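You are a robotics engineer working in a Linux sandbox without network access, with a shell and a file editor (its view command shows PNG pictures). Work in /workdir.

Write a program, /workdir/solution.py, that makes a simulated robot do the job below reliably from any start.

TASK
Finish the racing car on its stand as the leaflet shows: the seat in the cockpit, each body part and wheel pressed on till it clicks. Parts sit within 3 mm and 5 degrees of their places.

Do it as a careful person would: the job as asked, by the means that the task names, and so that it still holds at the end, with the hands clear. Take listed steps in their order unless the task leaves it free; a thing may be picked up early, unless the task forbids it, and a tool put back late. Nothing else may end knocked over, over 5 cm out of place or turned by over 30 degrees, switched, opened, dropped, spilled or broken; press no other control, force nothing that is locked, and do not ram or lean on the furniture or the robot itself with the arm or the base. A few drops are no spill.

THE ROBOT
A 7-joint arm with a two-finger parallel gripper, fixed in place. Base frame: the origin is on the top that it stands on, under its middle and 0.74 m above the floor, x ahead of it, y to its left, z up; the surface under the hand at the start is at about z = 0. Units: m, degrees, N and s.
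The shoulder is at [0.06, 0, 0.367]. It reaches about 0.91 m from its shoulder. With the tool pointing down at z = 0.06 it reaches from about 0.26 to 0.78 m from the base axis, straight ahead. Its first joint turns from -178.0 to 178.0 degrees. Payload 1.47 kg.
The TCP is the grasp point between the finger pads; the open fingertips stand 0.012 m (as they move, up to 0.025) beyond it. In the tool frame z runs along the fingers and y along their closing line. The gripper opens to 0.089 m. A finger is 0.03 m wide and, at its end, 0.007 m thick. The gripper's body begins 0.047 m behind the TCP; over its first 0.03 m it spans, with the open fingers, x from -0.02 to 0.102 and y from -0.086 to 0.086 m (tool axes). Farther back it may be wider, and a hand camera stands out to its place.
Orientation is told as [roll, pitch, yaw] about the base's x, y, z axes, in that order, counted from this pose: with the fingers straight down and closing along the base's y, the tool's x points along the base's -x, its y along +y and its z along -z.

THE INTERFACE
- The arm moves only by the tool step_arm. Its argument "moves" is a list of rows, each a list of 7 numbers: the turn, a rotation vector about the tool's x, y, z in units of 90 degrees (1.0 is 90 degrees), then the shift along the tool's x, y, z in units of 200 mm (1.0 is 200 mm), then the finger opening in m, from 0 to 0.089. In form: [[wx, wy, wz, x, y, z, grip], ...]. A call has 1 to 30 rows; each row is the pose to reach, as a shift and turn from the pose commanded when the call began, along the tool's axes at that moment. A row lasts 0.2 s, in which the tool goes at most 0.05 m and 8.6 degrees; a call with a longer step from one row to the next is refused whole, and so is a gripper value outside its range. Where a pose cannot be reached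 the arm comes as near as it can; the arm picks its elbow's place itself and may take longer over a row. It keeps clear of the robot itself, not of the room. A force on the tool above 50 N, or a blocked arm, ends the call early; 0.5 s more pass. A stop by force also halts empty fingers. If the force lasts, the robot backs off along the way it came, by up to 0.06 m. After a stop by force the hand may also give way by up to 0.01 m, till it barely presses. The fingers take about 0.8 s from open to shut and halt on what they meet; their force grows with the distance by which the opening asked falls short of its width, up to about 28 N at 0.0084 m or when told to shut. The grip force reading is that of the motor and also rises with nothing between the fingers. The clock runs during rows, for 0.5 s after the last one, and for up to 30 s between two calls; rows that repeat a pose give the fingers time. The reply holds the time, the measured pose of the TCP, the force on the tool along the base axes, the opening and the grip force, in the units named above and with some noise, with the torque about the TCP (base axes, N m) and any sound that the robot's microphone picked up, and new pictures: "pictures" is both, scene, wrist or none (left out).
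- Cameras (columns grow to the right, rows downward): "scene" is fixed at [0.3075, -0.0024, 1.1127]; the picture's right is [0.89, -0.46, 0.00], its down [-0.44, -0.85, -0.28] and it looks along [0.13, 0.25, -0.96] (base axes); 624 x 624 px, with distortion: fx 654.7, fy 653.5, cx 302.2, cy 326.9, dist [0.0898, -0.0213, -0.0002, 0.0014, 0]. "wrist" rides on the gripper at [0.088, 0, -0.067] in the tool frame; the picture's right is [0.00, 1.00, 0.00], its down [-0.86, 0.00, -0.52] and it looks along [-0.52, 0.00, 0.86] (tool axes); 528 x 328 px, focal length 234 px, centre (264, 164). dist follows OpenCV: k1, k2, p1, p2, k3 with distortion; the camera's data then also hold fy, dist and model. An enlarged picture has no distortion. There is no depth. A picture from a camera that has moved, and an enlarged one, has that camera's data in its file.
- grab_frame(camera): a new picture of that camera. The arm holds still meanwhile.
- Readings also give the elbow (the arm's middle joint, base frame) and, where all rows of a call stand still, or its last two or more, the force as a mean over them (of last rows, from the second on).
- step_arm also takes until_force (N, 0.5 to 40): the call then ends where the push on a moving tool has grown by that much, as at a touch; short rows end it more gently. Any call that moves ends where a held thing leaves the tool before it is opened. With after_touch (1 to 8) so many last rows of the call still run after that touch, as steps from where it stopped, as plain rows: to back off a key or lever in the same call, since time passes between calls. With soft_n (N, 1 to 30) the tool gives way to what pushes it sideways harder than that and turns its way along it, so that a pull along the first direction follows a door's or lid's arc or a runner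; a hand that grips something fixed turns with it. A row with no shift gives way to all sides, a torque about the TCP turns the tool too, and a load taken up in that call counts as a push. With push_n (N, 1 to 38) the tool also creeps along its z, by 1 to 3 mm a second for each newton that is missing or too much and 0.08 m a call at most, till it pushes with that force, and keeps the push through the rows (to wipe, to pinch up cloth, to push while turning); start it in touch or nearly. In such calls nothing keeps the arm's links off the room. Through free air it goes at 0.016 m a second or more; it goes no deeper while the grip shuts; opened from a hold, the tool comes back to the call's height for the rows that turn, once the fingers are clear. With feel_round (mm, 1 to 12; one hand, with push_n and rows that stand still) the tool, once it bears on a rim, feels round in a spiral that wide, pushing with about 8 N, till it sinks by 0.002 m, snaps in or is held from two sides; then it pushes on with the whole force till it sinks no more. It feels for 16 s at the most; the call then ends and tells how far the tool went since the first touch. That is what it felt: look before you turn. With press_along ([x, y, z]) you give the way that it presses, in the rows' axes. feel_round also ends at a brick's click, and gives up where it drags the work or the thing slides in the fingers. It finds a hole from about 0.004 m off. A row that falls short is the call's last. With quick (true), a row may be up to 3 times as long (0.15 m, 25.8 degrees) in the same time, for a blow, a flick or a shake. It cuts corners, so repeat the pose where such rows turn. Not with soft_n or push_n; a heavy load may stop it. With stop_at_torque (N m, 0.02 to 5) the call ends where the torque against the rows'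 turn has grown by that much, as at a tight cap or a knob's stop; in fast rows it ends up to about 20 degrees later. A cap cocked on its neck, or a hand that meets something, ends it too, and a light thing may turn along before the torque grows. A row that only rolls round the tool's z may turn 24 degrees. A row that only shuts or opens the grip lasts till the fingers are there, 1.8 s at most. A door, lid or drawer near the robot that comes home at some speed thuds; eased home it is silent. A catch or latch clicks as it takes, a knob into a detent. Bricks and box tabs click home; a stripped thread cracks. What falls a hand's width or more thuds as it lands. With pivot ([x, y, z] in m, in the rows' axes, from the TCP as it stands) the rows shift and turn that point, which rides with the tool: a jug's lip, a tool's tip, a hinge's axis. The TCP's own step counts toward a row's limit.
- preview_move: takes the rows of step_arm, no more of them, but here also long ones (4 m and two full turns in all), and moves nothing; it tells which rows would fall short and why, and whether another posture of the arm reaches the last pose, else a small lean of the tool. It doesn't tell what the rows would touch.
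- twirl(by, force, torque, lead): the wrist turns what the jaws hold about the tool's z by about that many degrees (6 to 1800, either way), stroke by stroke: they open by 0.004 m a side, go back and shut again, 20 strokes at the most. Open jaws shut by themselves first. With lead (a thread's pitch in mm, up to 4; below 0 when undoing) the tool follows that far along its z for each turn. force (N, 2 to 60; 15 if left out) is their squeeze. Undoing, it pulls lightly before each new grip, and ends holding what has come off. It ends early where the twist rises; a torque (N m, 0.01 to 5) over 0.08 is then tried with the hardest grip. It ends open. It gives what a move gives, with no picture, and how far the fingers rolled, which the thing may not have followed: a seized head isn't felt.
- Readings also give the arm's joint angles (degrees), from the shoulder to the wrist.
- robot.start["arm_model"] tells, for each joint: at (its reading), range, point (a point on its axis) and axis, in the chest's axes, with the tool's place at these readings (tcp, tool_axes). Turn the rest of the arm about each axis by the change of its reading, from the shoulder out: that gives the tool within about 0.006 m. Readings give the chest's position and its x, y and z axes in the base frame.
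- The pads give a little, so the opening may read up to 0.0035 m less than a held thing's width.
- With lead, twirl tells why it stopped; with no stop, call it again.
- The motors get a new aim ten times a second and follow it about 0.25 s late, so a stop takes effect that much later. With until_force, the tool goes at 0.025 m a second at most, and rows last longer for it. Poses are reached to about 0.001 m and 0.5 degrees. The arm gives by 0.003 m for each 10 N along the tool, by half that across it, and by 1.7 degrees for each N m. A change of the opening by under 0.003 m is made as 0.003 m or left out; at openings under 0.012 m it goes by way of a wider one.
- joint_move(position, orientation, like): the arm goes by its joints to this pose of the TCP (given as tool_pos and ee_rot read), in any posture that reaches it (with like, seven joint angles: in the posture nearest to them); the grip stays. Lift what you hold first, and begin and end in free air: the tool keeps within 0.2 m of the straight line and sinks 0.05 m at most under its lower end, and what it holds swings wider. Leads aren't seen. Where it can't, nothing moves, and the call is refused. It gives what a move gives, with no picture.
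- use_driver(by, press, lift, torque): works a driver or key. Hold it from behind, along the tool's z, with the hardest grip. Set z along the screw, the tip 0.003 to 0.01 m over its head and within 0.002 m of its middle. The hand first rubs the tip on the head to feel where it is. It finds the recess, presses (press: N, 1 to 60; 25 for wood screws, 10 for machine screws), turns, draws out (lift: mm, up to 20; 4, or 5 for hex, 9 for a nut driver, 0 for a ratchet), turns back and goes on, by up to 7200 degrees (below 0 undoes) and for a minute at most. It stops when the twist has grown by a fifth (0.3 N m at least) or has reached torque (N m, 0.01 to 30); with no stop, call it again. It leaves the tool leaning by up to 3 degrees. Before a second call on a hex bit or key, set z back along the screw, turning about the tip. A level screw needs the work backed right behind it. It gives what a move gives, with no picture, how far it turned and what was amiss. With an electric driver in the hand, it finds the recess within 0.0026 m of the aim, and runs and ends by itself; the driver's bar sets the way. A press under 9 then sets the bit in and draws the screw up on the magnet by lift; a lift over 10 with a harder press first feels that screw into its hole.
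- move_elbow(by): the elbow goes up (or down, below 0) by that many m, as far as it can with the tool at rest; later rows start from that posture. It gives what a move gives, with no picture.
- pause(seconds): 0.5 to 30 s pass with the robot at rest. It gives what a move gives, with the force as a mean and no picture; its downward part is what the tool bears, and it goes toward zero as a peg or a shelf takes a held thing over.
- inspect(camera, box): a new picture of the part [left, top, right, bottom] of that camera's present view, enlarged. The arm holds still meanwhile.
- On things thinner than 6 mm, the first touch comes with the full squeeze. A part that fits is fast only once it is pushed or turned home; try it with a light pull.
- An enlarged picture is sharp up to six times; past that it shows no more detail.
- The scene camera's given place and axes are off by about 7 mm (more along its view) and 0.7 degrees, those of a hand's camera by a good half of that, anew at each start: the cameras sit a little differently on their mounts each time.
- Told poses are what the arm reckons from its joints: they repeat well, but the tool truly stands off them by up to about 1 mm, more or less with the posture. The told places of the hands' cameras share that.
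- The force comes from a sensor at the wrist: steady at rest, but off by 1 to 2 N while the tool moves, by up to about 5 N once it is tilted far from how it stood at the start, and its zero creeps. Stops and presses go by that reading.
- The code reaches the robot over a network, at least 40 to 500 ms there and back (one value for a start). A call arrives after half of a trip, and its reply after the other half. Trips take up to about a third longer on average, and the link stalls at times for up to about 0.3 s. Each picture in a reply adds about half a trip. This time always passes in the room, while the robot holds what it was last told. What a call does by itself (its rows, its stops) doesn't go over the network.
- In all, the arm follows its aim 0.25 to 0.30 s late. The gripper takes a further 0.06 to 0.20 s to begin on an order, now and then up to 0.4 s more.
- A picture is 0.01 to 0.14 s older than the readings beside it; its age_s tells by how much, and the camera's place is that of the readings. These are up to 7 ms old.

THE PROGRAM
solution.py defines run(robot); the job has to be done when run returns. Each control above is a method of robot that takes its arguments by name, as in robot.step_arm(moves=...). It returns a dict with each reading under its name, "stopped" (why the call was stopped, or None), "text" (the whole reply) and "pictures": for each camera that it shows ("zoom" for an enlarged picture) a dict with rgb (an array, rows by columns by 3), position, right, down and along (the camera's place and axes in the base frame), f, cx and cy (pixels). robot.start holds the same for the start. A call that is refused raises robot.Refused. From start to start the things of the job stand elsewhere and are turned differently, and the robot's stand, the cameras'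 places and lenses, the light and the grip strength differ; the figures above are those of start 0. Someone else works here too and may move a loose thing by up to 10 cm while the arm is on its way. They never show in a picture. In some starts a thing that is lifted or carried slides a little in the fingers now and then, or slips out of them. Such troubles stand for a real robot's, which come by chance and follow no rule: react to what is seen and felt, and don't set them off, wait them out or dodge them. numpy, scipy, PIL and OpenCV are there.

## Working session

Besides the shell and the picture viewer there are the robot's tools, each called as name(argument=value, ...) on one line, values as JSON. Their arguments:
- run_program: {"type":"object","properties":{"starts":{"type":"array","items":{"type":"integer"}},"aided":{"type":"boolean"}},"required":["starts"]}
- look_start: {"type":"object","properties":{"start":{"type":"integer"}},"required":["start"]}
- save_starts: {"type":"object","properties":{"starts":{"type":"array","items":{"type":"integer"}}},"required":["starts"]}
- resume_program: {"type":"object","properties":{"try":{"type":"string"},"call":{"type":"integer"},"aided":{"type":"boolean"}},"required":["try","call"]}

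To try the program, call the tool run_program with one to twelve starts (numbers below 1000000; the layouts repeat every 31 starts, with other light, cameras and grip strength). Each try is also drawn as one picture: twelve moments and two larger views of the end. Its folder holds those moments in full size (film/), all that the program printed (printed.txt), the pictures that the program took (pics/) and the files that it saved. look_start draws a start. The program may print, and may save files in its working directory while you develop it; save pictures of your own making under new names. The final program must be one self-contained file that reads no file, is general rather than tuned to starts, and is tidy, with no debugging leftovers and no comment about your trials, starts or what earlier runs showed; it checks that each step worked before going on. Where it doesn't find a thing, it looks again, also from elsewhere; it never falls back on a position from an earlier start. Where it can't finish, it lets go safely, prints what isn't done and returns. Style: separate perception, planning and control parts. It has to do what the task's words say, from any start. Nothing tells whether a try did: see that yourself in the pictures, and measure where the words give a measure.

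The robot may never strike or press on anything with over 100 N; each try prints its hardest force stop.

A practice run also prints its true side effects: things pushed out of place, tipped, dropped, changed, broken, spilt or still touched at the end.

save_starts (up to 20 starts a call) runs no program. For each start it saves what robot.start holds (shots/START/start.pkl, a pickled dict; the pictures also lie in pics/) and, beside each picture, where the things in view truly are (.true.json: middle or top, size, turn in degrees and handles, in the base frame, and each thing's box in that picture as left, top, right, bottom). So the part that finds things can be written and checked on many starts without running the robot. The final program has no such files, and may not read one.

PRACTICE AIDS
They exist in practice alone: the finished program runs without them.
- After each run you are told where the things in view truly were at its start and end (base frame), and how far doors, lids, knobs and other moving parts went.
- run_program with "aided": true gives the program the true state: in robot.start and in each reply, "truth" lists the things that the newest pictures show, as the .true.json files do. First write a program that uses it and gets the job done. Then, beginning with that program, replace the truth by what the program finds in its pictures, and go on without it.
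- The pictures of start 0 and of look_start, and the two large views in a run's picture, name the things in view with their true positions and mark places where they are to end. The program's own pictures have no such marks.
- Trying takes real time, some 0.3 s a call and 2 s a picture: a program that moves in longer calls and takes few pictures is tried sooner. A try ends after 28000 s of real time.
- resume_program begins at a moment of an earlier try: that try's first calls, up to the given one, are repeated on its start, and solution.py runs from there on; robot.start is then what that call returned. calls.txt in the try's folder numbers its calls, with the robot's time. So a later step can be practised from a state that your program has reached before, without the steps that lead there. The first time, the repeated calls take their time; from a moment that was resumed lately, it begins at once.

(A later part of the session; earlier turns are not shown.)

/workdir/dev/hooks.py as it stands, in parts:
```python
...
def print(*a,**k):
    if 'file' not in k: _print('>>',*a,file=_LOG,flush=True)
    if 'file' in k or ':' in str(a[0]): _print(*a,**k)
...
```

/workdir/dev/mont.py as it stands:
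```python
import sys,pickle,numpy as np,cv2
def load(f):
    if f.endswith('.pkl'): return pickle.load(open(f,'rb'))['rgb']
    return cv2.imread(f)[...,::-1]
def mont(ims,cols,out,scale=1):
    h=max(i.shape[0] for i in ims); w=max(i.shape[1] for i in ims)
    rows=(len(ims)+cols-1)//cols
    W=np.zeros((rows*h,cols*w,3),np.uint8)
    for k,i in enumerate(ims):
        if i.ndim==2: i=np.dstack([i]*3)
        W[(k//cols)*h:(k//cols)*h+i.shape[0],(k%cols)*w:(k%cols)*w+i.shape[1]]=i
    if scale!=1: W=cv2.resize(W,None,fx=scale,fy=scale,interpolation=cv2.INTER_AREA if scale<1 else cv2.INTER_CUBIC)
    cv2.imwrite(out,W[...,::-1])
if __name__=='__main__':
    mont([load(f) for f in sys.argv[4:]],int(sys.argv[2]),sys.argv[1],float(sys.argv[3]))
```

run_program(starts=[54,49], aided=false)

```text
start 54: the program ran to its end; ended at 666 s after 455 calls; force stops 0; side effects: none; picture: runs/063_start54/film.png
truly, at the start (base frame, m): racing seat middle [0.036, -0.246, 0.018], turned -15.0 degrees; front aerofoil middle [-0.026, -0.309, 0.008], turned -1.0 degrees; nose cone middle [0.233, -0.159, 0.009], turned 76.0 degrees; left side pod middle [0.11, -0.174, 0.012], turned 116.0 degrees; right side pod middle [0.155, -0.367, 0.012], turned 115.0 degrees; engine cowl middle [0.258, -0.361, 0.018], turned -72.0 degrees; tail spoiler middle [0.028, -0.398, 0.021], turned 2.0 degrees; yellow-ringed slick tyre middle [0.275, -0.106, 0.024], turned -90.0 degrees; red-ringed slick tyre middle [0.275, -0.03, 0.024], turned -90.0 degrees; yellow-ringed slick tyre middle [0.275, -0.434, 0.024], turned -90.0 degrees; red-ringed slick tyre middle [0.275, -0.51, 0.024], turned -90.0 degrees; car leaflet middle [0.443, -0.217, 0.133], turned -84.0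 degrees
truly, at the end (base frame, m): racing seat middle [0.2, -0.27, 0.056], turned -90.0 degrees; front aerofoil middle [0.083, -0.27, 0.041], turned -90.0 degrees; nose cone middle [0.125, -0.27, 0.059], turned -90.0 degrees; left side pod middle [0.233, -0.242, 0.046], turned -91.0 degrees; right side pod middle [0.233, -0.298, 0.046], turned -89.0 degrees; engine cowl middle [0.273, -0.27, 0.068], turned -90.0 degrees; tail spoiler middle [0.343, -0.27, 0.071], turned -90.0 degrees; yellow-ringed slick tyre middle [0.133, -0.219, 0.05], turned 180.0 degrees; red-ringed slick tyre middle [0.309, -0.22, 0.05], turned 0.0 degrees; yellow-ringed slick tyre middle [0.133, -0.321, 0.05], turned 0.0 degrees; red-ringed slick tyre middle [0.309, -0.32, 0.05], turned 0.0 degrees; car leaflet middle [0.443, -0.217, 0.133], turned -84.0 degrees
Done: the car is finished

start 49: the program ran to its end; ended at 674 s after 434 calls; force stops 0; side effects: none; picture: runs/063_start49/film.png
truly, at the start (base frame, m): racing seat middle [0.505, 0.376, 0.018], turned -87.0 degrees; front aerofoil middle [0.259, 0.104, 0.008], turned 74.0 degrees; nose cone middle [0.607, 0.131, 0.009], turned -92.0 degrees; left side pod middle [0.313, 0.382, 0.012], turned 91.0 degrees; right side pod middle [0.583, 0.395, 0.012], turned 179.0 degrees; engine cowl middle [0.533, 0.222, 0.018], turned 9.0 degrees; tail spoiler middle [0.722, 0.089, 0.021], turned -141.0 degrees; yellow-ringed slick tyre middle [0.206, 0.325, 0.024], turned 0.0 degrees; red-ringed slick tyre middle [0.13, 0.325, 0.024], turned 0.0 degrees; yellow-ringed slick tyre middle [0.534, 0.325, 0.024], turned 0.0 degrees; red-ringed slick tyre middle [0.61, 0.325, 0.024], turned 0.0 degrees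; car leaflet middle [0.336, 0.528, 0.133], turned 1.0 degrees
truly, at the end (base frame, m): racing seat middle [0.37, 0.25, 0.056], turned 0.0 degrees; front aerofoil middle [0.37, 0.133, 0.041], turned 1.0 degrees; nose cone middle [0.37, 0.175, 0.059], turned 0.0 degrees; left side pod middle [0.342, 0.283, 0.046], turned 0.0 degrees; right side pod middle [0.399, 0.283, 0.046], turned 0.0 degrees; engine cowl middle [0.37, 0.322, 0.068], turned 0.0 degrees; tail spoiler middle [0.37, 0.392, 0.071], turned 0.0 degrees; yellow-ringed slick tyre middle [0.32, 0.183, 0.05], turned -90.0 degrees; red-ringed slick tyre middle [0.321, 0.359, 0.05], turned -90.0 degrees; yellow-ringed slick tyre middle [0.421, 0.183, 0.05], turned 90.0 degrees; red-ringed slick tyre middle [0.42, 0.359, 0.05], turned -91.0 degrees; car leaflet middle [0.336, 0.528, 0.133], turned 1.0 degrees
seat: it has shifted in the fingers
Done: the car is finished
```

```bash
cd /workdir; ls runs/061_start49/pics | grep png | tr '\n' ' ' | cut -c1-3000; echo; awk '{printf "%s:%s:%s ", $1,$2,substr($4,1,4)}' runs/061_start49/calls.txt | tr ' ' '\n' | sed -n 175,390p | tr '\n' ' '
```

```text
000_scene.png 000_wrist.png 002_wrist.png 006_wrist.png 007_zoom.png 011_wrist.png 014_wrist.png 018_wrist.png 023_wrist.png 024_zoom.png 025_zoom.png 026_zoom.png 027_zoom.png 028_zoom.png 029_zoom.png 031_zoom.png 032_zoom.png 033_zoom.png 034_zoom.png 035_zoom.png 036_zoom.png 037_zoom.png 038_zoom.png 043_wrist.png 044_zoom.png 045_zoom.png 050_zoom.png 051_wrist.png 055_zoom.png 061_zoom.png 066_zoom.png 069_zoom.png 088_zoom.png 093_zoom.png 094_wrist.png 097_zoom.png 103_zoom.png 110_zoom.png 112_zoom.png 125_zoom.png 130_zoom.png 131_wrist.png 135_zoom.png 141_zoom.png 155_zoom.png 156_wrist.png 159_zoom.png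 165_zoom.png 170_zoom.png 172_zoom.png 183_zoom.png 188_zoom.png 189_wrist.png 192_zoom.png 197_zoom.png 202_zoom.png 204_zoom.png 214_zoom.png 219_zoom.png 220_wrist.png 224_zoom.png 229_zoom.png 239_wrist.png 240_zoom.png 244_zoom.png 245_wrist.png 251_zoom.png 252_wrist.png 255_zoom.png 260_zoom.png 276_wrist.png 277_zoom.png 283_zoom.png 284_wrist.png 289_zoom.png 290_wrist.png 294_zoom.png 299_zoom.png 305_zoom.png 307_zoom.png 316_zoom.png 322_zoom.png 323_wrist.png 328_zoom.png 333_zoom.png 338_zoom.png 340_zoom.png 350_zoom.png 355_zoom.png 356_wrist.png 359_zoom.png 365_zoom.png 372_zoom.png 385_zoom.png 386_wrist.png 389_zoom.png 394_zoom.png 399_zoom.png 401_zoom.png 410_zoom.png 415_zoom.png 416_wrist.png 421_zoom.png 422_wrist.png 427_zoom.png 428_wrist.png 431_zoom.png 436_zoom.png 440_zoom.png 442_zoom.png 451_zoom.png 455_zoom.png 456_wrist.png 459_zoom.png 464_zoom.png 468_zoom.png 470_zoom.png 482_zoom.png 486_zoom.png 487_wrist.png 491_zoom.png 492_wrist.png 495_zoom.png 500_zoom.png 505_zoom.png 507_zoom.png 515_zoom.png 522_zoom.png 523_wrist.png 529_zoom.png 530_wrist.png 535_zoom.png 536_wrist.png 539_zoom.png 544_zoom.png 549_zoom.png 551_zoom.png 562_zoom.png 

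175:277.6:step 176:281.1:step 177:282.4:step 178:283.3:step 179:284.4:step 180:286.9:step 181:288.6:step 182:288.7:insp 183:290.5:step 184:290.6:prev 185:292.9:step 186:294.0:step 187:294.2:insp 188:294.5:grab 189:295.0:prev 190:296.9:step 191:297.1:insp 192:298.7:step 193:300.2:step 194:302.0:step 195:303.3:step 196:303.4:insp 197:305.4:step 198:305.6:prev 199:309.0:step 200:310.1:step 201:311.4:step 202:311.6:prev 203:314.1:step 204:316.2:step 205:316.3:grab 206:316.7:insp 207:323.2:step 208:323.4:prev 209:327.3:step 210:327.4:insp 211:327.7:grab 212:329.7:step 213:329.9:prev 214:335.5:step 215:337.0:step 216:337.1:insp 217:337.4:grab 218:338.4:prev 219:340.3:step 220:340.4:insp 221:342.1:step 222:343.6:step 223:345.3:step 224:346.6:step 225:346.7:insp 226:347.7:step 227:348.6:step 228:351.7:step 229:352.8:prev 230:358.3:step 231:359.6:step 232:360.7:move 233:365.1:step 234:366.0:step 235:367.5:step 236:369.6:step 237:369.8:prev 238:374.2:step 239:376.0:step 240:376.1:grab 241:376.5:insp 242:384.1:step 243:384.3:prev 244:388.4:step 245:389.6:move 246:389.7:insp 247:393.5:grab 248:394.8:step 249:394.9:prev 250:400.4:step 251:401.9:step 252:402.1:insp 253:402.4:grab 254:402.7:prev 255:404.6:step 256:404.8:insp 257:406.4:step 258:407.9:step 259:409.4:step 260:410.7:step 261:410.8:insp 262:412.8:step 263:413.0:prev 264:418.5:step 265:422.2:step 266:423.2:move 267:423.3:insp 268:424.9:step 269:425.1:insp 270:426.7:step 271:429.6:step 272:432.2:step 273:433.5:step 274:434.4:step 275:436.9:step 276:438.8:step 277:438.9:insp 278:440.7:step 279:440.9:prev 280:446.4:step 281:447.6:step 282:448.7:step 283:448.9:insp 284:449.2:grab 285:449.5:prev 286:451.4:step 287:452.5:step 288:452.7:insp 289:454.3:step 290:455.8:step 291:457.6:step 292:458.9:step 293:459.1:insp 294:461.1:step 295:461.2:prev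 296:465.1:step 297:466.1:move 298:466.3:insp 299:467.9:step 300:468.0:insp 301:469.6:step 302:472.4:step 303:475.2:step 304:476.7:step 305:477.6:step 306:480.2:step 307:481.3:step 308:483.0:step 309:483.1:insp 310:485.0:step 311:485.2:prev 312:490.9:step 313:492.8:step 314:492.9:insp 315:493.2:grab 316:493.6:prev 317:495.4:step 318:495.6:insp 319:497.2:step 320:498.9:step 321:500.4:step 322:501.7:step 323:501.8:insp 324:503.8:step 325:504.0:prev 326:509.5:step 327:511.6:step 328:512.7:step 329:513.9:move 330:514.1:insp 331:516.8:step 332:518.1:step 333:518.5:prev 334:522.8:step 335:527.2:step 336:528.1:step 337:529.4:step 338:531.5:step 339:533.1:step 340:533.2:prev 341:535.5:step 342:535.7:insp 343:536.0:grab 344:536.4:prev 345:539.0:step 346:539.2:insp 347:540.8:step 348:542.3:step 349:544.2:step 350:545.5:step 351:545.6:insp 352:547.6:step 353:547.8:prev 354:551.9:step 355:553.0:move 356:553.1:insp 357:554.5:step 358:554.7:insp 359:556.1:step 360:559.3:step 361:562.9:step 362:564.4:step 363:565.2:step 364:567.7:step 365:569.2:step 366:569.4:insp 367:571.4:step 368:571.6:prev 369:575.2:step 370:576.4:move 371:576.5:insp 372:576.8:grab 373:578.4:step 374:578.5:prev 375:584.0:step 376:585.3:step 377:585.4:insp 378:585.7:grab 379:587.0:step 380:587.2:prev 381:588.8:step 382:588.9:insp 383:589.2:grab 384:589.6:prev 385:592.0:step 386:592.2:insp 387:593.8:step 388:595.3:step 389:596.8:step 390:598.2:step 
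```

```bash
cd /workdir; cat > solution.py <<'P'
def run(robot):
    print(robot.start["text"][:700])
P
cd dev; python3 mont.py ../v/a.png 4 0.6 $(for n in 229_zoom 239_wrist 240_zoom 244_zoom 252_wrist 255_zoom 260_zoom 276_wrist 277_zoom 289_zoom 294_zoom 299_zoom 365_zoom 372_zoom 385_zoom 399_zoom; do echo ../runs/061_start49/pics/$n.png; done)
```

```text
(no output)
```

View /workdir/v/a.png

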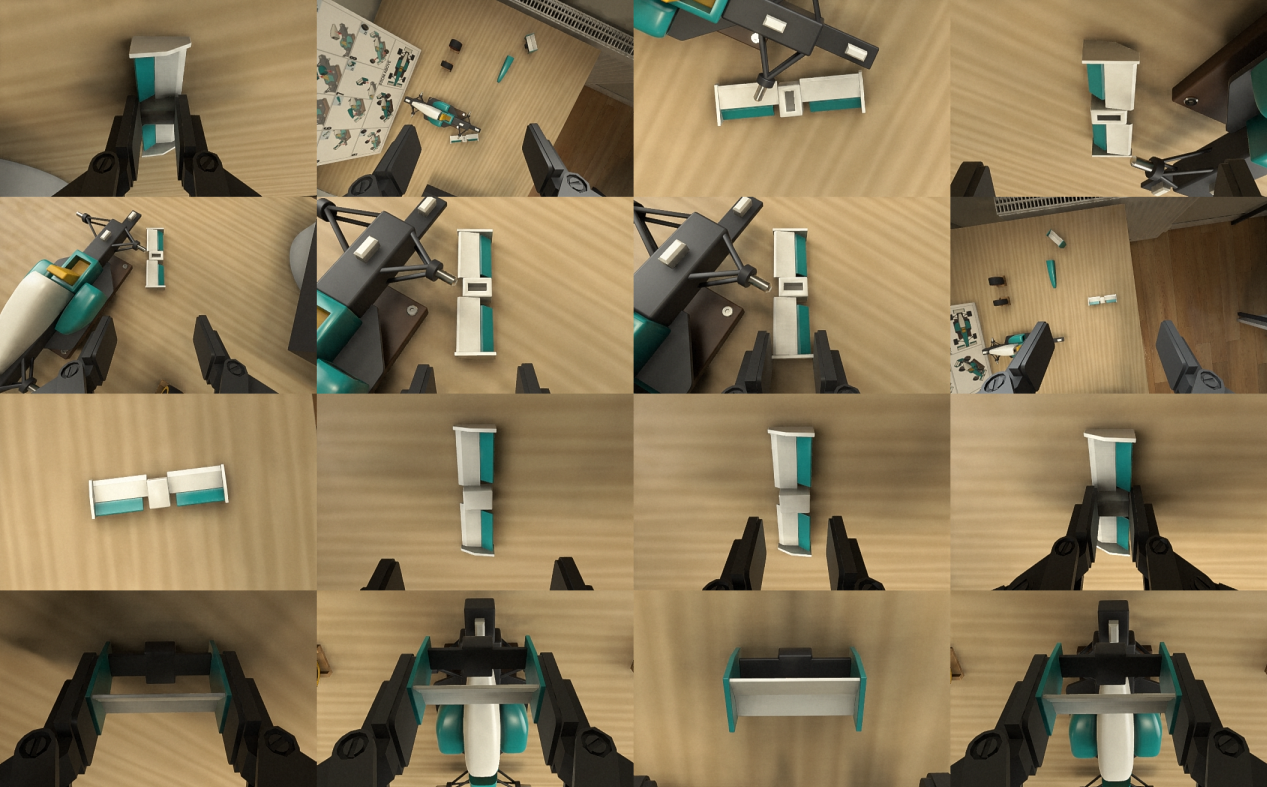

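resume_program(try="061_start49", call=240)

```text
start 49: the program ran to its end; ended at 376 s after 0 calls; force stops 1, the hardest at 50 N; side effects: none; picture: runs/064_start49/film.png
truly, at the start (base frame, m): racing seat middle [0.505, 0.376, 0.018], turned -87.0 degrees; front aerofoil middle [0.259, 0.104, 0.008], turned 74.0 degrees; nose cone middle [0.607, 0.131, 0.009], turned -92.0 degrees; left side pod middle [0.313, 0.382, 0.012], turned 91.0 degrees; right side pod middle [0.583, 0.395, 0.012], turned 179.0 degrees; engine cowl middle [0.533, 0.222, 0.018], turned 9.0 degrees; tail spoiler middle [0.722, 0.089, 0.021], turned -141.0 degrees; yellow-ringed slick tyre middle [0.206, 0.325, 0.024], turned 0.0 degrees; red-ringed slick tyre middle [0.13, 0.325, 0.024], turned 0.0 degrees; yellow-ringed slick tyre middle [0.534, 0.325, 0.024], turned 0.0 degrees; red-ringed slick tyre middle [0.61, 0.325, 0.024], turned 0.0 degrees; car leaflet middle [0.336, 0.528, 0.133], turned 1.0 degrees
truly, at the end (base frame, m): racing seat middle [0.37, 0.25, 0.056], turned 0.0 degrees; front aerofoil middle [0.489, -0.037, 0.008], turned 89.0 degrees; nose cone middle [0.607, 0.131, 0.009], turned -92.0 degrees; left side pod middle [0.342, 0.283, 0.046], turned 0.0 degrees; right side pod middle [0.399, 0.283, 0.046], turned 0.0 degrees; engine cowl middle [0.37, 0.322, 0.068], turned 0.0 degrees; tail spoiler middle [0.722, 0.089, 0.021], turned -141.0 degrees; yellow-ringed slick tyre middle [0.206, 0.325, 0.024], turned 0.0 degrees; red-ringed slick tyre middle [0.13, 0.325, 0.024], turned 0.0 degrees; yellow-ringed slick tyre middle [0.534, 0.325, 0.024], turned 0.0 degrees; red-ringed slick tyre middle [0.61, 0.325, 0.024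], turned 0.0 degrees
taken
```

resume_program(try="061_start49", call=226)

```text
start 49: the program ran to its end; ended at 348 s after 0 calls; force stops 1, the hardest at 50 N; side effects: rc wing is still touched; picture: runs/065_start49/film.png
truly, at the start (base frame, m): racing seat middle [0.505, 0.376, 0.018], turned -87.0 degrees; front aerofoil middle [0.259, 0.104, 0.008], turned 74.0 degrees; nose cone middle [0.607, 0.131, 0.009], turned -92.0 degrees; left side pod middle [0.313, 0.382, 0.012], turned 91.0 degrees; right side pod middle [0.583, 0.395, 0.012], turned 179.0 degrees; engine cowl middle [0.533, 0.222, 0.018], turned 9.0 degrees; tail spoiler middle [0.722, 0.089, 0.021], turned -141.0 degrees; yellow-ringed slick tyre middle [0.206, 0.325, 0.024], turned 0.0 degrees; red-ringed slick tyre middle [0.13, 0.325, 0.024], turned 0.0 degrees; yellow-ringed slick tyre middle [0.534, 0.325, 0.024], turned 0.0 degrees; red-ringed slick tyre middle [0.61, 0.325, 0.024], turned 0.0 degrees; car leaflet middle [0.336, 0.528, 0.133], turned 1.0 degrees
truly, at the end (base frame, m): racing seat middle [0.37, 0.25, 0.056], turned 0.0 degrees; front aerofoil middle [0.314, 0.16, 0.008], turned -59.0 degrees; left side pod middle [0.342, 0.283, 0.046], turned 0.0 degrees; right side pod middle [0.399, 0.283, 0.046], turned 0.0 degrees; engine cowl middle [0.37, 0.322, 0.068], turned 0.0 degrees; tail spoiler middle [0.722, 0.089, 0.021], turned -141.0 degrees; yellow-ringed slick tyre middle [0.206, 0.325, 0.024], turned 0.0 degrees; red-ringed slick tyre middle [0.13, 0.325, 0.024], turned 0.0 degrees; yellow-ringed slick tyre middle [0.534, 0.325, 0.024], turned 0.0 degrees; car leaflet middle [0.336, 0.528, 0.133], turned 1.0 degrees
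t: 347.7
tool_pos: [0.2841, 0.216, 0.0342]
ee_rot: [9.4, 47.6, 126.5]
force: [0.7, 0.1, -0.3]
moment: [-0.02, 0.03, -0.08]
gripper_width: 0.0288
finger_force: 27.8
joint angles: [68.6, 36.5, -3.5, 131.0, -39.9, 55.9, 158.7]
elbow: [0.1421, 0.2, 0.5712]
joints allow a turn about the tool's z of: [80.0, -350.0]
chest position: [-0.0, -0.0001, 0.3671]
chest axes: [[1.0, 0.0, 0.0], [0.0, 1.0, 0.0], [0.0, 0.0, 1.0]]
stops so far: 1, the hardest at 50 N
```

```bash
cd /workdir; awk '{printf "%s:%.1f%s ", $1,$2-p,($4=="step_arm"?"":substr($4,1,1)); p=$2}' runs/061_start49/calls.txt | cut -d' ' -f36-230; echo; awk '{printf "%s:%.1f%s ", $1,$2-p,($4=="step_arm"?"":substr($4,1,1)); p=$2}' runs/063_start49/calls.txt | cut -d' ' -f36-230; grep -E "^==|set down" runs/063_start49/log.txt | head -12; grep -n "until_force': 26" runs/063_start49/log.txt | cut -c1-150
```

```text
36:1.1 37:0.1g 38:0.6i 39:0.2i 40:2.2 41:0.2p 42:3.9 43:0.1i 44:0.3g 45:0.6p 46:2.0 47:0.2i 48:1.6 49:1.5 50:2.3 51:1.2 52:0.2i 53:2.0 54:0.2p 55:3.5 56:0.1i 57:1.4 58:0.2i 59:1.2 60:4.3 61:0.9 62:4.4 63:3.4 64:1.8 65:2.0 66:2.5 67:6.0 68:1.3 69:0.9 70:2.5 71:1.9 72:0.1i 73:1.6 74:0.2p 75:3.7 76:0.1i 77:0.3g 78:0.4p 79:1.9 80:0.2i 81:1.6 82:1.5 83:1.5 84:1.3 85:0.1i 86:2.1 87:0.2p 88:5.5 89:1.5 90:1.0m 91:0.1i 92:1.6 93:0.2i 94:1.6 95:2.0 96:17.3 97:1.4 98:3.6 99:1.3 100:0.9 101:2.5 102:1.5 103:0.1i 104:1.5 105:0.2p 106:2.9 107:1.2m 108:0.2i 109:0.3g 110:0.3p 111:1.9 112:0.2i 113:1.7 114:2.3 115:1.5 116:1.3 117:0.2i 118:3.5 119:0.6p 120:5.5 121:1.7 122:4.2 123:0.9 124:1.3 125:2.1 126:1.7 127:0.1p 128:3.9 129:0.2i 130:0.3g 131:0.3p 132:1.9 133:0.1i 134:1.7 135:1.5 136:1.5 137:1.3 138:0.1i 139:2.0 140:0.2p 141:5.3 142:0.2i 143:1.4 144:0.2i 145:1.8 146:2.2 147:17.7 148:1.4 149:3.4 150:1.2 151:0.9 152:2.5 153:1.5 154:0.2i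 155:1.7 156:0.2p 157:3.8 158:0.2i 159:0.2g 160:0.4p 161:1.9 162:0.2i 163:1.6 164:1.7 165:1.6 166:1.2 167:0.2i 168:2.0 169:0.2p 170:4.1 171:0.1i 172:2.3 173:0.1i 174:1.6 175:2.9 176:3.5 177:1.3 178:0.9 179:1.1 180:2.5 181:1.7 182:0.1i 183:1.8 184:0.1p 185:2.3 186:1.1 187:0.2i 188:0.3g 189:0.5p 190:1.9 191:0.2i 192:1.6 193:1.5 194:1.8 195:1.3 196:0.1i 197:2.0 198:0.2p 199:3.4 200:1.1 201:1.3 202:0.2p 203:2.5 204:2.1 205:0.1g 206:0.4i 207:6.5 208:0.2p 209:3.9 210:0.1i 211:0.3g 212:2.0 213:0.2p 214:5.6 215:1.5 216:0.1i 217:0.3g 218:1.0p 219:1.9 220:0.1i 221:1.7 222:1.5 223:1.7 224:1.3 225:0.1i 226:1.0 227:0.9 228:3.1 229:1.1p 230:5.5

36:1.0 37:1.1 38:0.2g 39:0.4i 40:2.1 41:0.1p 42:3.1 43:0.2i 44:0.3g 45:0.5p 46:1.8 47:0.2i 48:1.7 49:1.5 50:1.5 51:1.3 52:0.1i 53:2.0 54:0.2p 55:3.5 56:0.1i 57:1.9 58:1.3 59:0.4p 60:2.5 61:4.2 62:1.0 63:1.3 64:2.1 65:1.9 66:0.1p 67:5.5 68:1.3 69:1.0m 70:0.2i 71:0.2g 72:0.5p 73:1.9 74:0.1i 75:1.7 76:1.5 77:1.5 78:1.3 79:0.1i 80:2.1 81:0.1p 82:2.4 83:1.0m 84:0.1i 85:1.6 86:0.1i 87:1.2 88:4.7 89:0.9 90:4.4 91:4.4 92:1.8 93:2.0 94:2.5 95:5.9 96:1.2 97:1.0 98:2.5 99:1.7 100:0.1i 101:1.9 102:0.1p 103:3.9 104:1.1 105:0.1i 106:0.3g 107:0.4p 108:2.0 109:0.1i 110:1.6 111:1.5 112:1.5 113:1.3 114:0.1i 115:2.0 116:0.3p 117:5.5 118:1.5 119:1.2m 120:0.2i 121:1.3 122:0.3i 123:2.0 124:2.3 125:17.5 126:1.6 127:3.3 128:1.3 129:0.9 130:1.1 131:2.5 132:1.5 133:0.2i 134:1.7 135:0.2p 136:2.1 137:1.0m 138:0.1i 139:0.3g 140:0.4p 141:2.0 142:0.2i 143:1.6 144:1.5 145:1.5 146:1.3 147:0.1i 148:3.6 149:0.6p 150:5.7 151:1.7 152:1.1 153:4.3 154:0.9 155:1.2 156:2.1 157:2.0 158:0.1p 159:3.9 160:0.2i 161:0.3g 162:0.4p 163:1.9 164:0.2i 165:1.6 166:1.5 167:1.5 168:1.3 169:0.2i 170:1.9 171:0.3p 172:5.2 173:0.2i 174:2.3 175:0.2i 176:2.0 177:3.2 178:3.9 179:1.5 180:0.9 181:2.5 182:1.1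 183:1.5 184:0.1i 185:1.8 186:0.2p 187:3.8 188:1.1 189:0.2i 190:0.3g 191:0.5p 192:1.9 193:0.2i 194:1.6 195:1.7 196:1.5 197:1.3 198:0.1i 199:2.0 200:0.2p 201:4.1 202:0.2i 203:2.7 204:0.2i 205:1.8 206:3.0 207:3.4 208:1.5 209:0.8 210:2.6 211:1.1 212:1.6 213:0.2i 214:1.8 215:0.1p 216:2.3 217:0.2i 218:0.2g 219:0.4p 220:2.0 221:0.2i 222:1.6 223:1.5 224:1.5 225:1.3 226:0.2i 227:2.0 228:0.2p 229:4.3 230:0.1i
  set down
== seat True call 100 t 136.2
== right side pod True call 133 t 198.5
  set down
== left side pod True call 184 t 275.7
== engine cowl True call 213 t 317.2
== front aerofoil True call 242 t 371.6
== nose cone True call 270 t 408.2
== tail spoiler True call 302 t 454.7
== right front wheel True call 340 t 524.3
== left front wheel True call 368 t 565.2
== right rear wheel True call 399 t 624.5
97:   call 127 step_arm {'until_force': 26.0} stopped in row 14: FORCE | force: [-1.9, 2.6, 0.6] / gripper_width: 0.057 / heard: snap
132:   call 178 step_arm {'until_force': 26.0} stopped in row 16: FORCE | force: [3.2, 1.6, -0.3] / gripper_width: 0.057 / heard: snap
154:   call 207 step_arm {'until_force': 26.0} stopped in row 14: FORCE | force: [1.2, 0.7, 0.5] / gripper_width: 0.0285 / heard: snap
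178:   call 237 step_arm {'until_force': 26.0} stopped in row 13: FORCE | force: [1.3, 0.7, 0.8] / gripper_width: 0.0227 / heard: snap
201:   call 265 step_arm {'until_force': 26.0} stopped in row 11: FORCE | force: [-0.4, -0.3, 1.7] / gripper_width: 0.0253 / heard: snap
222:   call 297 step_arm {'until_force': 26.0} stopped in row 13: FORCE | force: [0.5, 0.1, 0.5] / gripper_width: 0.057 / heard: snap
254:   call 334 step_arm {'until_force': 26.0} stopped in row 17: FORCE | force: [0.1, -1.4, 2.5] / gripper_width: 0.0416 / heard: snap
276:   call 362 step_arm {'until_force': 26.0} stopped in row 18: FORCE | force: [-0.1, 0.9, -3.4] / gripper_width: 0.0419 / heard: snap
302:   call 394 step_arm {'until_force': 26.0} stopped in row 17: FORCE | force: [2.1, 0.5, -1.3] / gripper_width: 0.0416 / heard: snap
326:   call 425 step_arm {'until_force': 26.0} stopped in row 19: FORCE | force: [-0.3, 1.1, 0.3] / gripper_width: 0.0419 / heard: snap
```

resume_program(try="061_start49", call=114)

```text
start 49: the program ran to its end; ended at 170 s after 0 calls; force stops 0; side effects: none; picture: runs/066_start49/film.png
truly, at the start (base frame, m): racing seat middle [0.505, 0.376, 0.018], turned -87.0 degrees; front aerofoil middle [0.259, 0.104, 0.008], turned 74.0 degrees; nose cone middle [0.607, 0.131, 0.009], turned -92.0 degrees; left side pod middle [0.313, 0.382, 0.012], turned 91.0 degrees; right side pod middle [0.583, 0.395, 0.012], turned 179.0 degrees; engine cowl middle [0.533, 0.222, 0.018], turned 9.0 degrees; tail spoiler middle [0.722, 0.089, 0.021], turned -141.0 degrees; yellow-ringed slick tyre middle [0.206, 0.325, 0.024], turned 0.0 degrees; red-ringed slick tyre middle [0.13, 0.325, 0.024], turned 0.0 degrees; yellow-ringed slick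 tyre middle [0.534, 0.325, 0.024], turned 0.0 degrees; red-ringed slick tyre middle [0.61, 0.325, 0.024], turned 0.0 degrees; car leaflet middle [0.336, 0.528, 0.133], turned 1.0 degrees
truly, at the end (base frame, m): left side pod middle [0.313, 0.382, 0.012], turned 91.0 degrees; yellow-ringed slick tyre middle [0.206, 0.325, 0.024], turned 0.0 degrees; red-ringed slick tyre middle [0.13, 0.325, 0.024], turned 0.0 degrees; yellow-ringed slick tyre middle [0.534, 0.325, 0.024], turned 0.0 degrees; red-ringed slick tyre middle [0.61, 0.325, 0.024], turned 0.0 degrees; car leaflet middle [0.336, 0.528, 0.133], turned 1.0 degrees
t: 169.9
tool_pos: [0.2948, 0.384, 0.0261]
ee_rot: [0.1, -0.3, 1.0]
force: [0.1, 0.2, 0.5]
moment: [-0.05, 0.0, 0.01]
gripper_width: 0.0378
finger_force: 0.0
joint angles: [48.4, 34.2, 8.0, 130.3, -16.8, 16.2, -109.8]
elbow: [0.1921, 0.16, 0.5802]
joints allow a turn about the tool's z of: [340.0, -100.0]
chest position: [-0.0, -0.0001, 0.3671]
chest axes: [[1.0, 0.0, 0.0], [0.0, 1.0, 0.0], [0.0, 0.0, 1.0]]
```

resume_program(try="061_start49", call=194)

```text
start 49: the program ran to its end; ended at 303 s after 0 calls; force stops 1, the hardest at 50 N; side effects: rc wing is still touched; picture: runs/067_start49/film.png
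truly, at the start (base frame, m): racing seat middle [0.505, 0.376, 0.018], turned -87.0 degrees; front aerofoil middle [0.259, 0.104, 0.008], turned 74.0 degrees; nose cone middle [0.607, 0.131, 0.009], turned -92.0 degrees; left side pod middle [0.313, 0.382, 0.012], turned 91.0 degrees; right side pod middle [0.583, 0.395, 0.012], turned 179.0 degrees; engine cowl middle [0.533, 0.222, 0.018], turned 9.0 degrees; tail spoiler middle [0.722, 0.089, 0.021], turned -141.0 degrees; yellow-ringed slick tyre middle [0.206, 0.325, 0.024], turned 0.0 degrees; red-ringed slick tyre middle [0.13, 0.325, 0.024], turned 0.0 degrees; yellow-ringed slick tyre middle [0.534, 0.325, 0.024], turned 0.0 degrees; red-ringed slick tyre middle [0.61, 0.325, 0.024], turned 0.0 degrees; car leaflet middle [0.336, 0.528, 0.133], turned 1.0 degrees
truly, at the end (base frame, m): front aerofoil middle [0.259, 0.104, 0.008], turned 74.0 degrees; left side pod middle [0.342, 0.283, 0.046], turned 0.0 degrees; engine cowl middle [0.37, 0.322, 0.068], turned 0.0 degrees; yellow-ringed slick tyre middle [0.206, 0.325, 0.024], turned 0.0 degrees; red-ringed slick tyre middle [0.13, 0.325, 0.024], turned 0.0 degrees; yellow-ringed slick tyre middle [0.534, 0.325, 0.024], turned 0.0 degrees; red-ringed slick tyre middle [0.61, 0.325, 0.024], turned 0.0 degrees; car leaflet middle [0.336, 0.528, 0.133], turned 1.0 degrees
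t: 302.6
tool_pos: [0.2585, 0.1093, 0.03]
ee_rot: [0.1, -12.0, -105.6]
force: [0.3, 0.3, 0.2]
mean force: [0.35, 0.47, 0.08]
moment: [-0.05, 0.02, 0.01]
gripper_width: 0.0227
finger_force: 28.5
joint angles: [39.4, 17.4, -12.1, 164.7, -39.1, 8.3, -7.6]
elbow: [0.1731, 0.078, 0.631]
joints allow a turn about the tool's z of: [260.0, -190.0]
chest position: [-0.0, -0.0001, 0.3671]
chest axes: [[1.0, 0.0, 0.0], [0.0, 1.0, 0.0], [0.0, 0.0, 1.0]]
stops so far: 1, the hardest at 50 N
```

resume_program(try="061_start49", call=147)

```text
start 49: the program ran to its end; ended at 238 s after 0 calls; force stops 0; side effects: rc pod is still touched; picture: runs/068_start49/film.png
truly, at the start (base frame, m): racing seat middle [0.505, 0.376, 0.018], turned -87.0 degrees; front aerofoil middle [0.259, 0.104, 0.008], turned 74.0 degrees; nose cone middle [0.607, 0.131, 0.009], turned -92.0 degrees; left side pod middle [0.313, 0.382, 0.012], turned 91.0 degrees; right side pod middle [0.583, 0.395, 0.012], turned 179.0 degrees; engine cowl middle [0.533, 0.222, 0.018], turned 9.0 degrees; tail spoiler middle [0.722, 0.089, 0.021], turned -141.0 degrees; yellow-ringed slick tyre middle [0.206, 0.325, 0.024], turned 0.0 degrees; red-ringed slick tyre middle [0.13, 0.325, 0.024], turned 0.0 degrees; yellow-ringed slick tyre middle [0.534, 0.325, 0.024], turned 0.0 degrees; red-ringed slick tyre middle [0.61, 0.325, 0.024], turned 0.0 degrees; car leaflet middle [0.336, 0.528, 0.133], turned 1.0 degrees
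truly, at the end (base frame, m): racing seat middle [0.37, 0.25, 0.056], turned 0.0 degrees; front aerofoil middle [0.259, 0.104, 0.008], turned 74.0 degrees; left side pod middle [0.341, 0.284, 0.047], turned 0.0 degrees; right side pod middle [0.399, 0.283, 0.046], turned 0.0 degrees; engine cowl middle [0.533, 0.222, 0.018], turned 9.0 degrees; yellow-ringed slick tyre middle [0.206, 0.325, 0.024], turned 0.0 degrees; red-ringed slick tyre middle [0.13, 0.325, 0.024], turned 0.0 degrees; car leaflet middle [0.336, 0.528, 0.133], turned 1.0 degrees
t: 238.3
tool_pos: [0.336, 0.2833, 0.0583]
ee_rot: [-0.3, 0.3, -179.5]
force: [3.3, -4.5, 8.2]
mean force: [2.54, -3.66, 7.72]
moment: [-0.17, -0.04, -0.05]
gripper_width: 0.057
finger_force: 28.5
joint angles: [51.2, 22.4, -4.2, 143.7, 6.7, 13.7, 40.3]
elbow: [0.1631, 0.122, 0.618]
joints allow a turn about the tool's z of: [180.0, -270.0]
the tool went since the first touch: [0.0, -0.0001, 0.0]
chest position: [-0.0, -0.0001, 0.3671]
chest axes: [[1.0, 0.0, 0.0001], [0.0, 1.0, 0.0001], [-0.0001, -0.0001, 1.0]]
```

resume_program(try="061_start49", call=176)

```text
start 49: the program ran to its end; ended at 281 s after 0 calls; force stops 1, the hardest at 50 N; side effects: rc cover is still touched; picture: runs/069_start49/film.png
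truly, at the start (base frame, m): racing seat middle [0.505, 0.376, 0.018], turned -87.0 degrees; front aerofoil middle [0.259, 0.104, 0.008], turned 74.0 degrees; nose cone middle [0.607, 0.131, 0.009], turned -92.0 degrees; left side pod middle [0.313, 0.382, 0.012], turned 91.0 degrees; right side pod middle [0.583, 0.395, 0.012], turned 179.0 degrees; engine cowl middle [0.533, 0.222, 0.018], turned 9.0 degrees; tail spoiler middle [0.722, 0.089, 0.021], turned -141.0 degrees; yellow-ringed slick tyre middle [0.206, 0.325, 0.024], turned 0.0 degrees; red-ringed slick tyre middle [0.13, 0.325, 0.024], turned 0.0 degrees; yellow-ringed slick tyre middle [0.534, 0.325, 0.024], turned 0.0 degrees; red-ringed slick tyre middle [0.61, 0.325, 0.024], turned 0.0 degrees; car leaflet middle [0.336, 0.528, 0.133], turned 1.0 degrees
truly, at the end (base frame, m): front aerofoil middle [0.259, 0.104, 0.008], turned 74.0 degrees; nose cone middle [0.607, 0.131, 0.009], turned -92.0 degrees; left side pod middle [0.342, 0.283, 0.046], turned 0.0 degrees; right side pod middle [0.399, 0.283, 0.046], turned 0.0 degrees; engine cowl middle [0.37, 0.322, 0.068], turned 0.0 degrees; tail spoiler middle [0.722, 0.089, 0.021], turned -141.0 degrees; yellow-ringed slick tyre middle [0.206, 0.325, 0.024], turned 0.0 degrees; red-ringed slick tyre middle [0.13, 0.325, 0.024], turned 0.0 degrees; yellow-ringed slick tyre middle [0.534, 0.325, 0.024], turned 0.0 degrees; red-ringed slick tyre middle [0.61, 0.325, 0.024], turned 0.0 degrees; car leaflet middle [0.336, 0.528, 0.133], turned 1.0 degrees
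t: 280.8
tool_pos: [0.3701, 0.3025, 0.0871]
ee_rot: [0.2, -1.6, -89.9]
force: [1.3, 2.6, -0.4]
moment: [-0.06, 0.06, -0.03]
gripper_width: 0.0285
finger_force: 27.8
joint angles: [45.9, 21.5, -1.3, 135.5, -2.1, 24.0, -43.5]
elbow: [0.1701, 0.112, 0.6202]
joints allow a turn about the tool's z of: [260.0, -170.0]
chest position: [-0.0, -0.0001, 0.3671]
chest axes: [[1.0, 0.0, 0.0], [0.0, 1.0, 0.0], [0.0, 0.0, 1.0]]
heard: snap
stops so far: 1, the hardest at 50 N
stopped in row 14: the force on the tool changed by as much as was asked; the commanded pose now lies on the row's line, as far along as the tool got
```

resume_program(try="061_start49", call=164)

```text
start 49: the program ran to its end; ended at 261 s after 0 calls; force stops 1, the hardest at 50 N; side effects: none; picture: runs/070_start49/film.png
truly, at the start (base frame, m): racing seat middle [0.505, 0.376, 0.018], turned -87.0 degrees; front aerofoil middle [0.259, 0.104, 0.008], turned 74.0 degrees; nose cone middle [0.607, 0.131, 0.009], turned -92.0 degrees; left side pod middle [0.313, 0.382, 0.012], turned 91.0 degrees; right side pod middle [0.583, 0.395, 0.012], turned 179.0 degrees; engine cowl middle [0.533, 0.222, 0.018], turned 9.0 degrees; tail spoiler middle [0.722, 0.089, 0.021], turned -141.0 degrees; yellow-ringed slick tyre middle [0.206, 0.325, 0.024], turned 0.0 degrees; red-ringed slick tyre middle [0.13, 0.325, 0.024], turned 0.0 degrees; yellow-ringed slick tyre middle [0.534, 0.325, 0.024], turned 0.0 degrees; red-ringed slick tyre middle [0.61, 0.325, 0.024], turned 0.0 degrees; car leaflet middle [0.336, 0.528, 0.133], turned 1.0 degrees
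truly, at the end (base frame, m): racing seat middle [0.37, 0.25, 0.056], turned 0.0 degrees; nose cone middle [0.607, 0.131, 0.009], turned -92.0 degrees; left side pod middle [0.342, 0.283, 0.046], turned 0.0 degrees; right side pod middle [0.399, 0.283, 0.046], turned 0.0 degrees; engine cowl middle [0.533, 0.222, 0.018], turned 9.0 degrees; tail spoiler middle [0.722, 0.089, 0.021], turned -141.0 degrees; yellow-ringed slick tyre middle [0.206, 0.325, 0.024], turned 0.0 degrees; red-ringed slick tyre middle [0.13, 0.325, 0.024], turned 0.0 degrees; yellow-ringed slick tyre middle [0.534, 0.325, 0.024], turned 0.0 degrees; red-ringed slick tyre middle [0.61, 0.325, 0.024], turned 0.0 degrees; car leaflet middle [0.336, 0.528, 0.133], turned 1.0 degrees
t: 261.3
tool_pos: [0.5362, 0.2018, 0.0339]
ee_rot: [0.1, -0.1, -80.6]
force: [0.4, 0.0, 0.1]
moment: [-0.02, 0.05, 0.02]
gripper_width: 0.0435
finger_force: 0.0
joint angles: [24.4, 39.6, -1.4, 115.7, 1.9, 24.7, -77.7]
elbow: [0.2671, 0.093, 0.5592]
joints allow a turn about the tool's z of: [290.0, -140.0]
chest position: [-0.0, -0.0001, 0.3671]
chest axes: [[1.0, 0.0, 0.0], [0.0, 1.0, 0.0], [0.0, 0.0, 1.0]]
stops so far: 1, the hardest at 50 N
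```

resume_program(try="061_start49", call=149)

```text
start 49: the program ran to its end; ended at 243 s after 0 calls; force stops 1, the hardest at 50 N; side effects: rc pod is still touched; picture: runs/071_start49/film.png
truly, at the start (base frame, m): racing seat middle [0.505, 0.376, 0.018], turned -87.0 degrees; front aerofoil middle [0.259, 0.104, 0.008], turned 74.0 degrees; nose cone middle [0.607, 0.131, 0.009], turned -92.0 degrees; left side pod middle [0.313, 0.382, 0.012], turned 91.0 degrees; right side pod middle [0.583, 0.395, 0.012], turned 179.0 degrees; engine cowl middle [0.533, 0.222, 0.018], turned 9.0 degrees; tail spoiler middle [0.722, 0.089, 0.021], turned -141.0 degrees; yellow-ringed slick tyre middle [0.206, 0.325, 0.024], turned 0.0 degrees; red-ringed slick tyre middle [0.13, 0.325, 0.024], turned 0.0 degrees; yellow-ringed slick tyre middle [0.534, 0.325, 0.024], turned 0.0 degrees; red-ringed slick tyre middle [0.61, 0.325, 0.024], turned 0.0 degrees; car leaflet middle [0.336, 0.528, 0.133], turned 1.0 degrees
truly, at the end (base frame, m): racing seat middle [0.37, 0.25, 0.056], turned 0.0 degrees; front aerofoil middle [0.259, 0.104, 0.008], turned 74.0 degrees; left side pod middle [0.342, 0.283, 0.046], turned 0.0 degrees; right side pod middle [0.399, 0.283, 0.046], turned 0.0 degrees; engine cowl middle [0.533, 0.222, 0.018], turned 9.0 degrees; yellow-ringed slick tyre middle [0.206, 0.325, 0.024], turned 0.0 degrees; red-ringed slick tyre middle [0.13, 0.325, 0.024], turned 0.0 degrees; car leaflet middle [0.336, 0.528, 0.133], turned 1.0 degrees
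t: 243.1
tool_pos: [0.3363, 0.2833, 0.0556]
ee_rot: [0.0, 0.2, 179.6]
force: [1.3, -0.3, 1.3]
moment: [-0.07, 0.06, -0.01]
gripper_width: 0.057
finger_force: 27.8
joint angles: [51.6, 23.0, -4.5, 143.3, 6.8, 13.8, 41.1]
elbow: [0.1641, 0.125, 0.6162]
joints allow a turn about the tool's z of: [180.0, -270.0]
chest position: [-0.0, -0.0001, 0.3671]
chest axes: [[1.0, 0.0, 0.0], [0.0, 1.0, 0.0], [0.0, 0.0, 1.0]]
heard: snap
stops so far: 1, the hardest at 50 N
stopped in row 14: the force on the tool passed its limit at 50 N (the readings are from after the stop); the commanded pose is now the measured one
```

```bash
cd /workdir; sed -n 91,98p runs/063_start49/log.txt | cut -c1-420; echo; grep -h -A3 "feel_round" runs/05[5-9]_*/log.txt runs/06[0-3]_*/log.txt 2>/dev/null | grep -E "until_force': 6" | sed -e "s/.*force: \[/[/; s/\].*/]/" | python3 -c "
import sys,numpy as np
a=np.array([eval(l) for l in sys.stdin]); n=np.linalg.norm(a,axis=1); print(len(n),np.percentile(n,[10,50,75,90,100]))"; for f in runs/05[5-9]_*/log.txt runs/06[0-3]_*/log.txt; do grep -h "feel_round" $f; done | sed -e "s/.*} //; s/|.*//; s/row [0-9]*//" | sort | uniq -c
```

```text
   call 124 step_arm {'until_force': 6.0} stopped in row 8: FORCE | force: [-0.1, 0.3, 0.4] / gripper_width: 0.0573
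  push 6.0 True [404.6 283.5  61.3]
   call 125 step_arm {'push_n': 9.0, 'feel_round': 2, 'press_along': [0.0004549225190444042, 0.0016111877691880603, 0.9999985985587552]}  | force: [-5.1, 1.1, 6.1] / mean force: [-2.94, -0.81, 7.96] / gripper_width: 0.0573 / the tool went since the first touch: [0.0001, 0.0, 0.0]
  feel 2 [404.4 283.1  57.7]
   call 126 step_arm {'until_force': 6.0} stopped in row 4: FORCE | force: [-1.1, 0.9, 1.5] / gripper_width: 0.0573
  push 6.0 True [404.4 282.8  57.9]
   call 127 step_arm {'until_force': 26.0} stopped in row 14: FORCE | force: [-1.9, 2.6, 0.6] / gripper_width: 0.057 / heard: snap
  push 26.0 True [404.6 283.2  55.7]

100 [1.20847542 2.05547148 2.60191388 3.21651126 5.18748494]
     55  
     45 stopped in : it sank and bears again, or is held from two sides 
```

resume_program(try="061_start49", call=148)

```text
start 49: the program ran to its end; ended at 240 s after 0 calls; force stops 0; side effects: rc pod is still touched; picture: runs/072_start49/film.png
truly, at the start (base frame, m): racing seat middle [0.505, 0.376, 0.018], turned -87.0 degrees; front aerofoil middle [0.259, 0.104, 0.008], turned 74.0 degrees; nose cone middle [0.607, 0.131, 0.009], turned -92.0 degrees; left side pod middle [0.313, 0.382, 0.012], turned 91.0 degrees; right side pod middle [0.583, 0.395, 0.012], turned 179.0 degrees; engine cowl middle [0.533, 0.222, 0.018], turned 9.0 degrees; tail spoiler middle [0.722, 0.089, 0.021], turned -141.0 degrees; yellow-ringed slick tyre middle [0.206, 0.325, 0.024], turned 0.0 degrees; red-ringed slick tyre middle [0.13, 0.325, 0.024], turned 0.0 degrees; yellow-ringed slick tyre middle [0.534, 0.325, 0.024], turned 0.0 degrees; red-ringed slick tyre middle [0.61, 0.325, 0.024], turned 0.0 degrees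; car leaflet middle [0.336, 0.528, 0.133], turned 1.0 degrees
truly, at the end (base frame, m): racing seat middle [0.37, 0.25, 0.056], turned 0.0 degrees; front aerofoil middle [0.259, 0.104, 0.008], turned 74.0 degrees; left side pod middle [0.341, 0.284, 0.047], turned 0.0 degrees; right side pod middle [0.399, 0.283, 0.046], turned 0.0 degrees; engine cowl middle [0.533, 0.222, 0.018], turned 9.0 degrees; yellow-ringed slick tyre middle [0.206, 0.325, 0.024], turned 0.0 degrees; red-ringed slick tyre middle [0.13, 0.325, 0.024], turned 0.0 degrees; car leaflet middle [0.336, 0.528, 0.133], turned 1.0 degrees
t: 239.7
tool_pos: [0.336, 0.2835, 0.0585]
ee_rot: [0.0, 0.2, 179.7]
force: [3.0, -1.6, 1.3]
moment: [-0.05, -0.04, 0.03]
gripper_width: 0.057
finger_force: 27.8
joint angles: [51.8, 22.4, -4.7, 143.4, 6.6, 14.2, 41.3]
elbow: [0.1621, 0.123, 0.6182]
joints allow a turn about the tool's z of: [180.0, -270.0]
chest position: [-0.0, -0.0001, 0.3671]
chest axes: [[1.0, 0.0, 0.0], [0.0, 1.0, 0.0], [0.0, 0.0, 1.0]]
stopped in row 3: the force on the tool changed by as much as was asked; the commanded pose now lies on the row's line, as far along as the tool got
```

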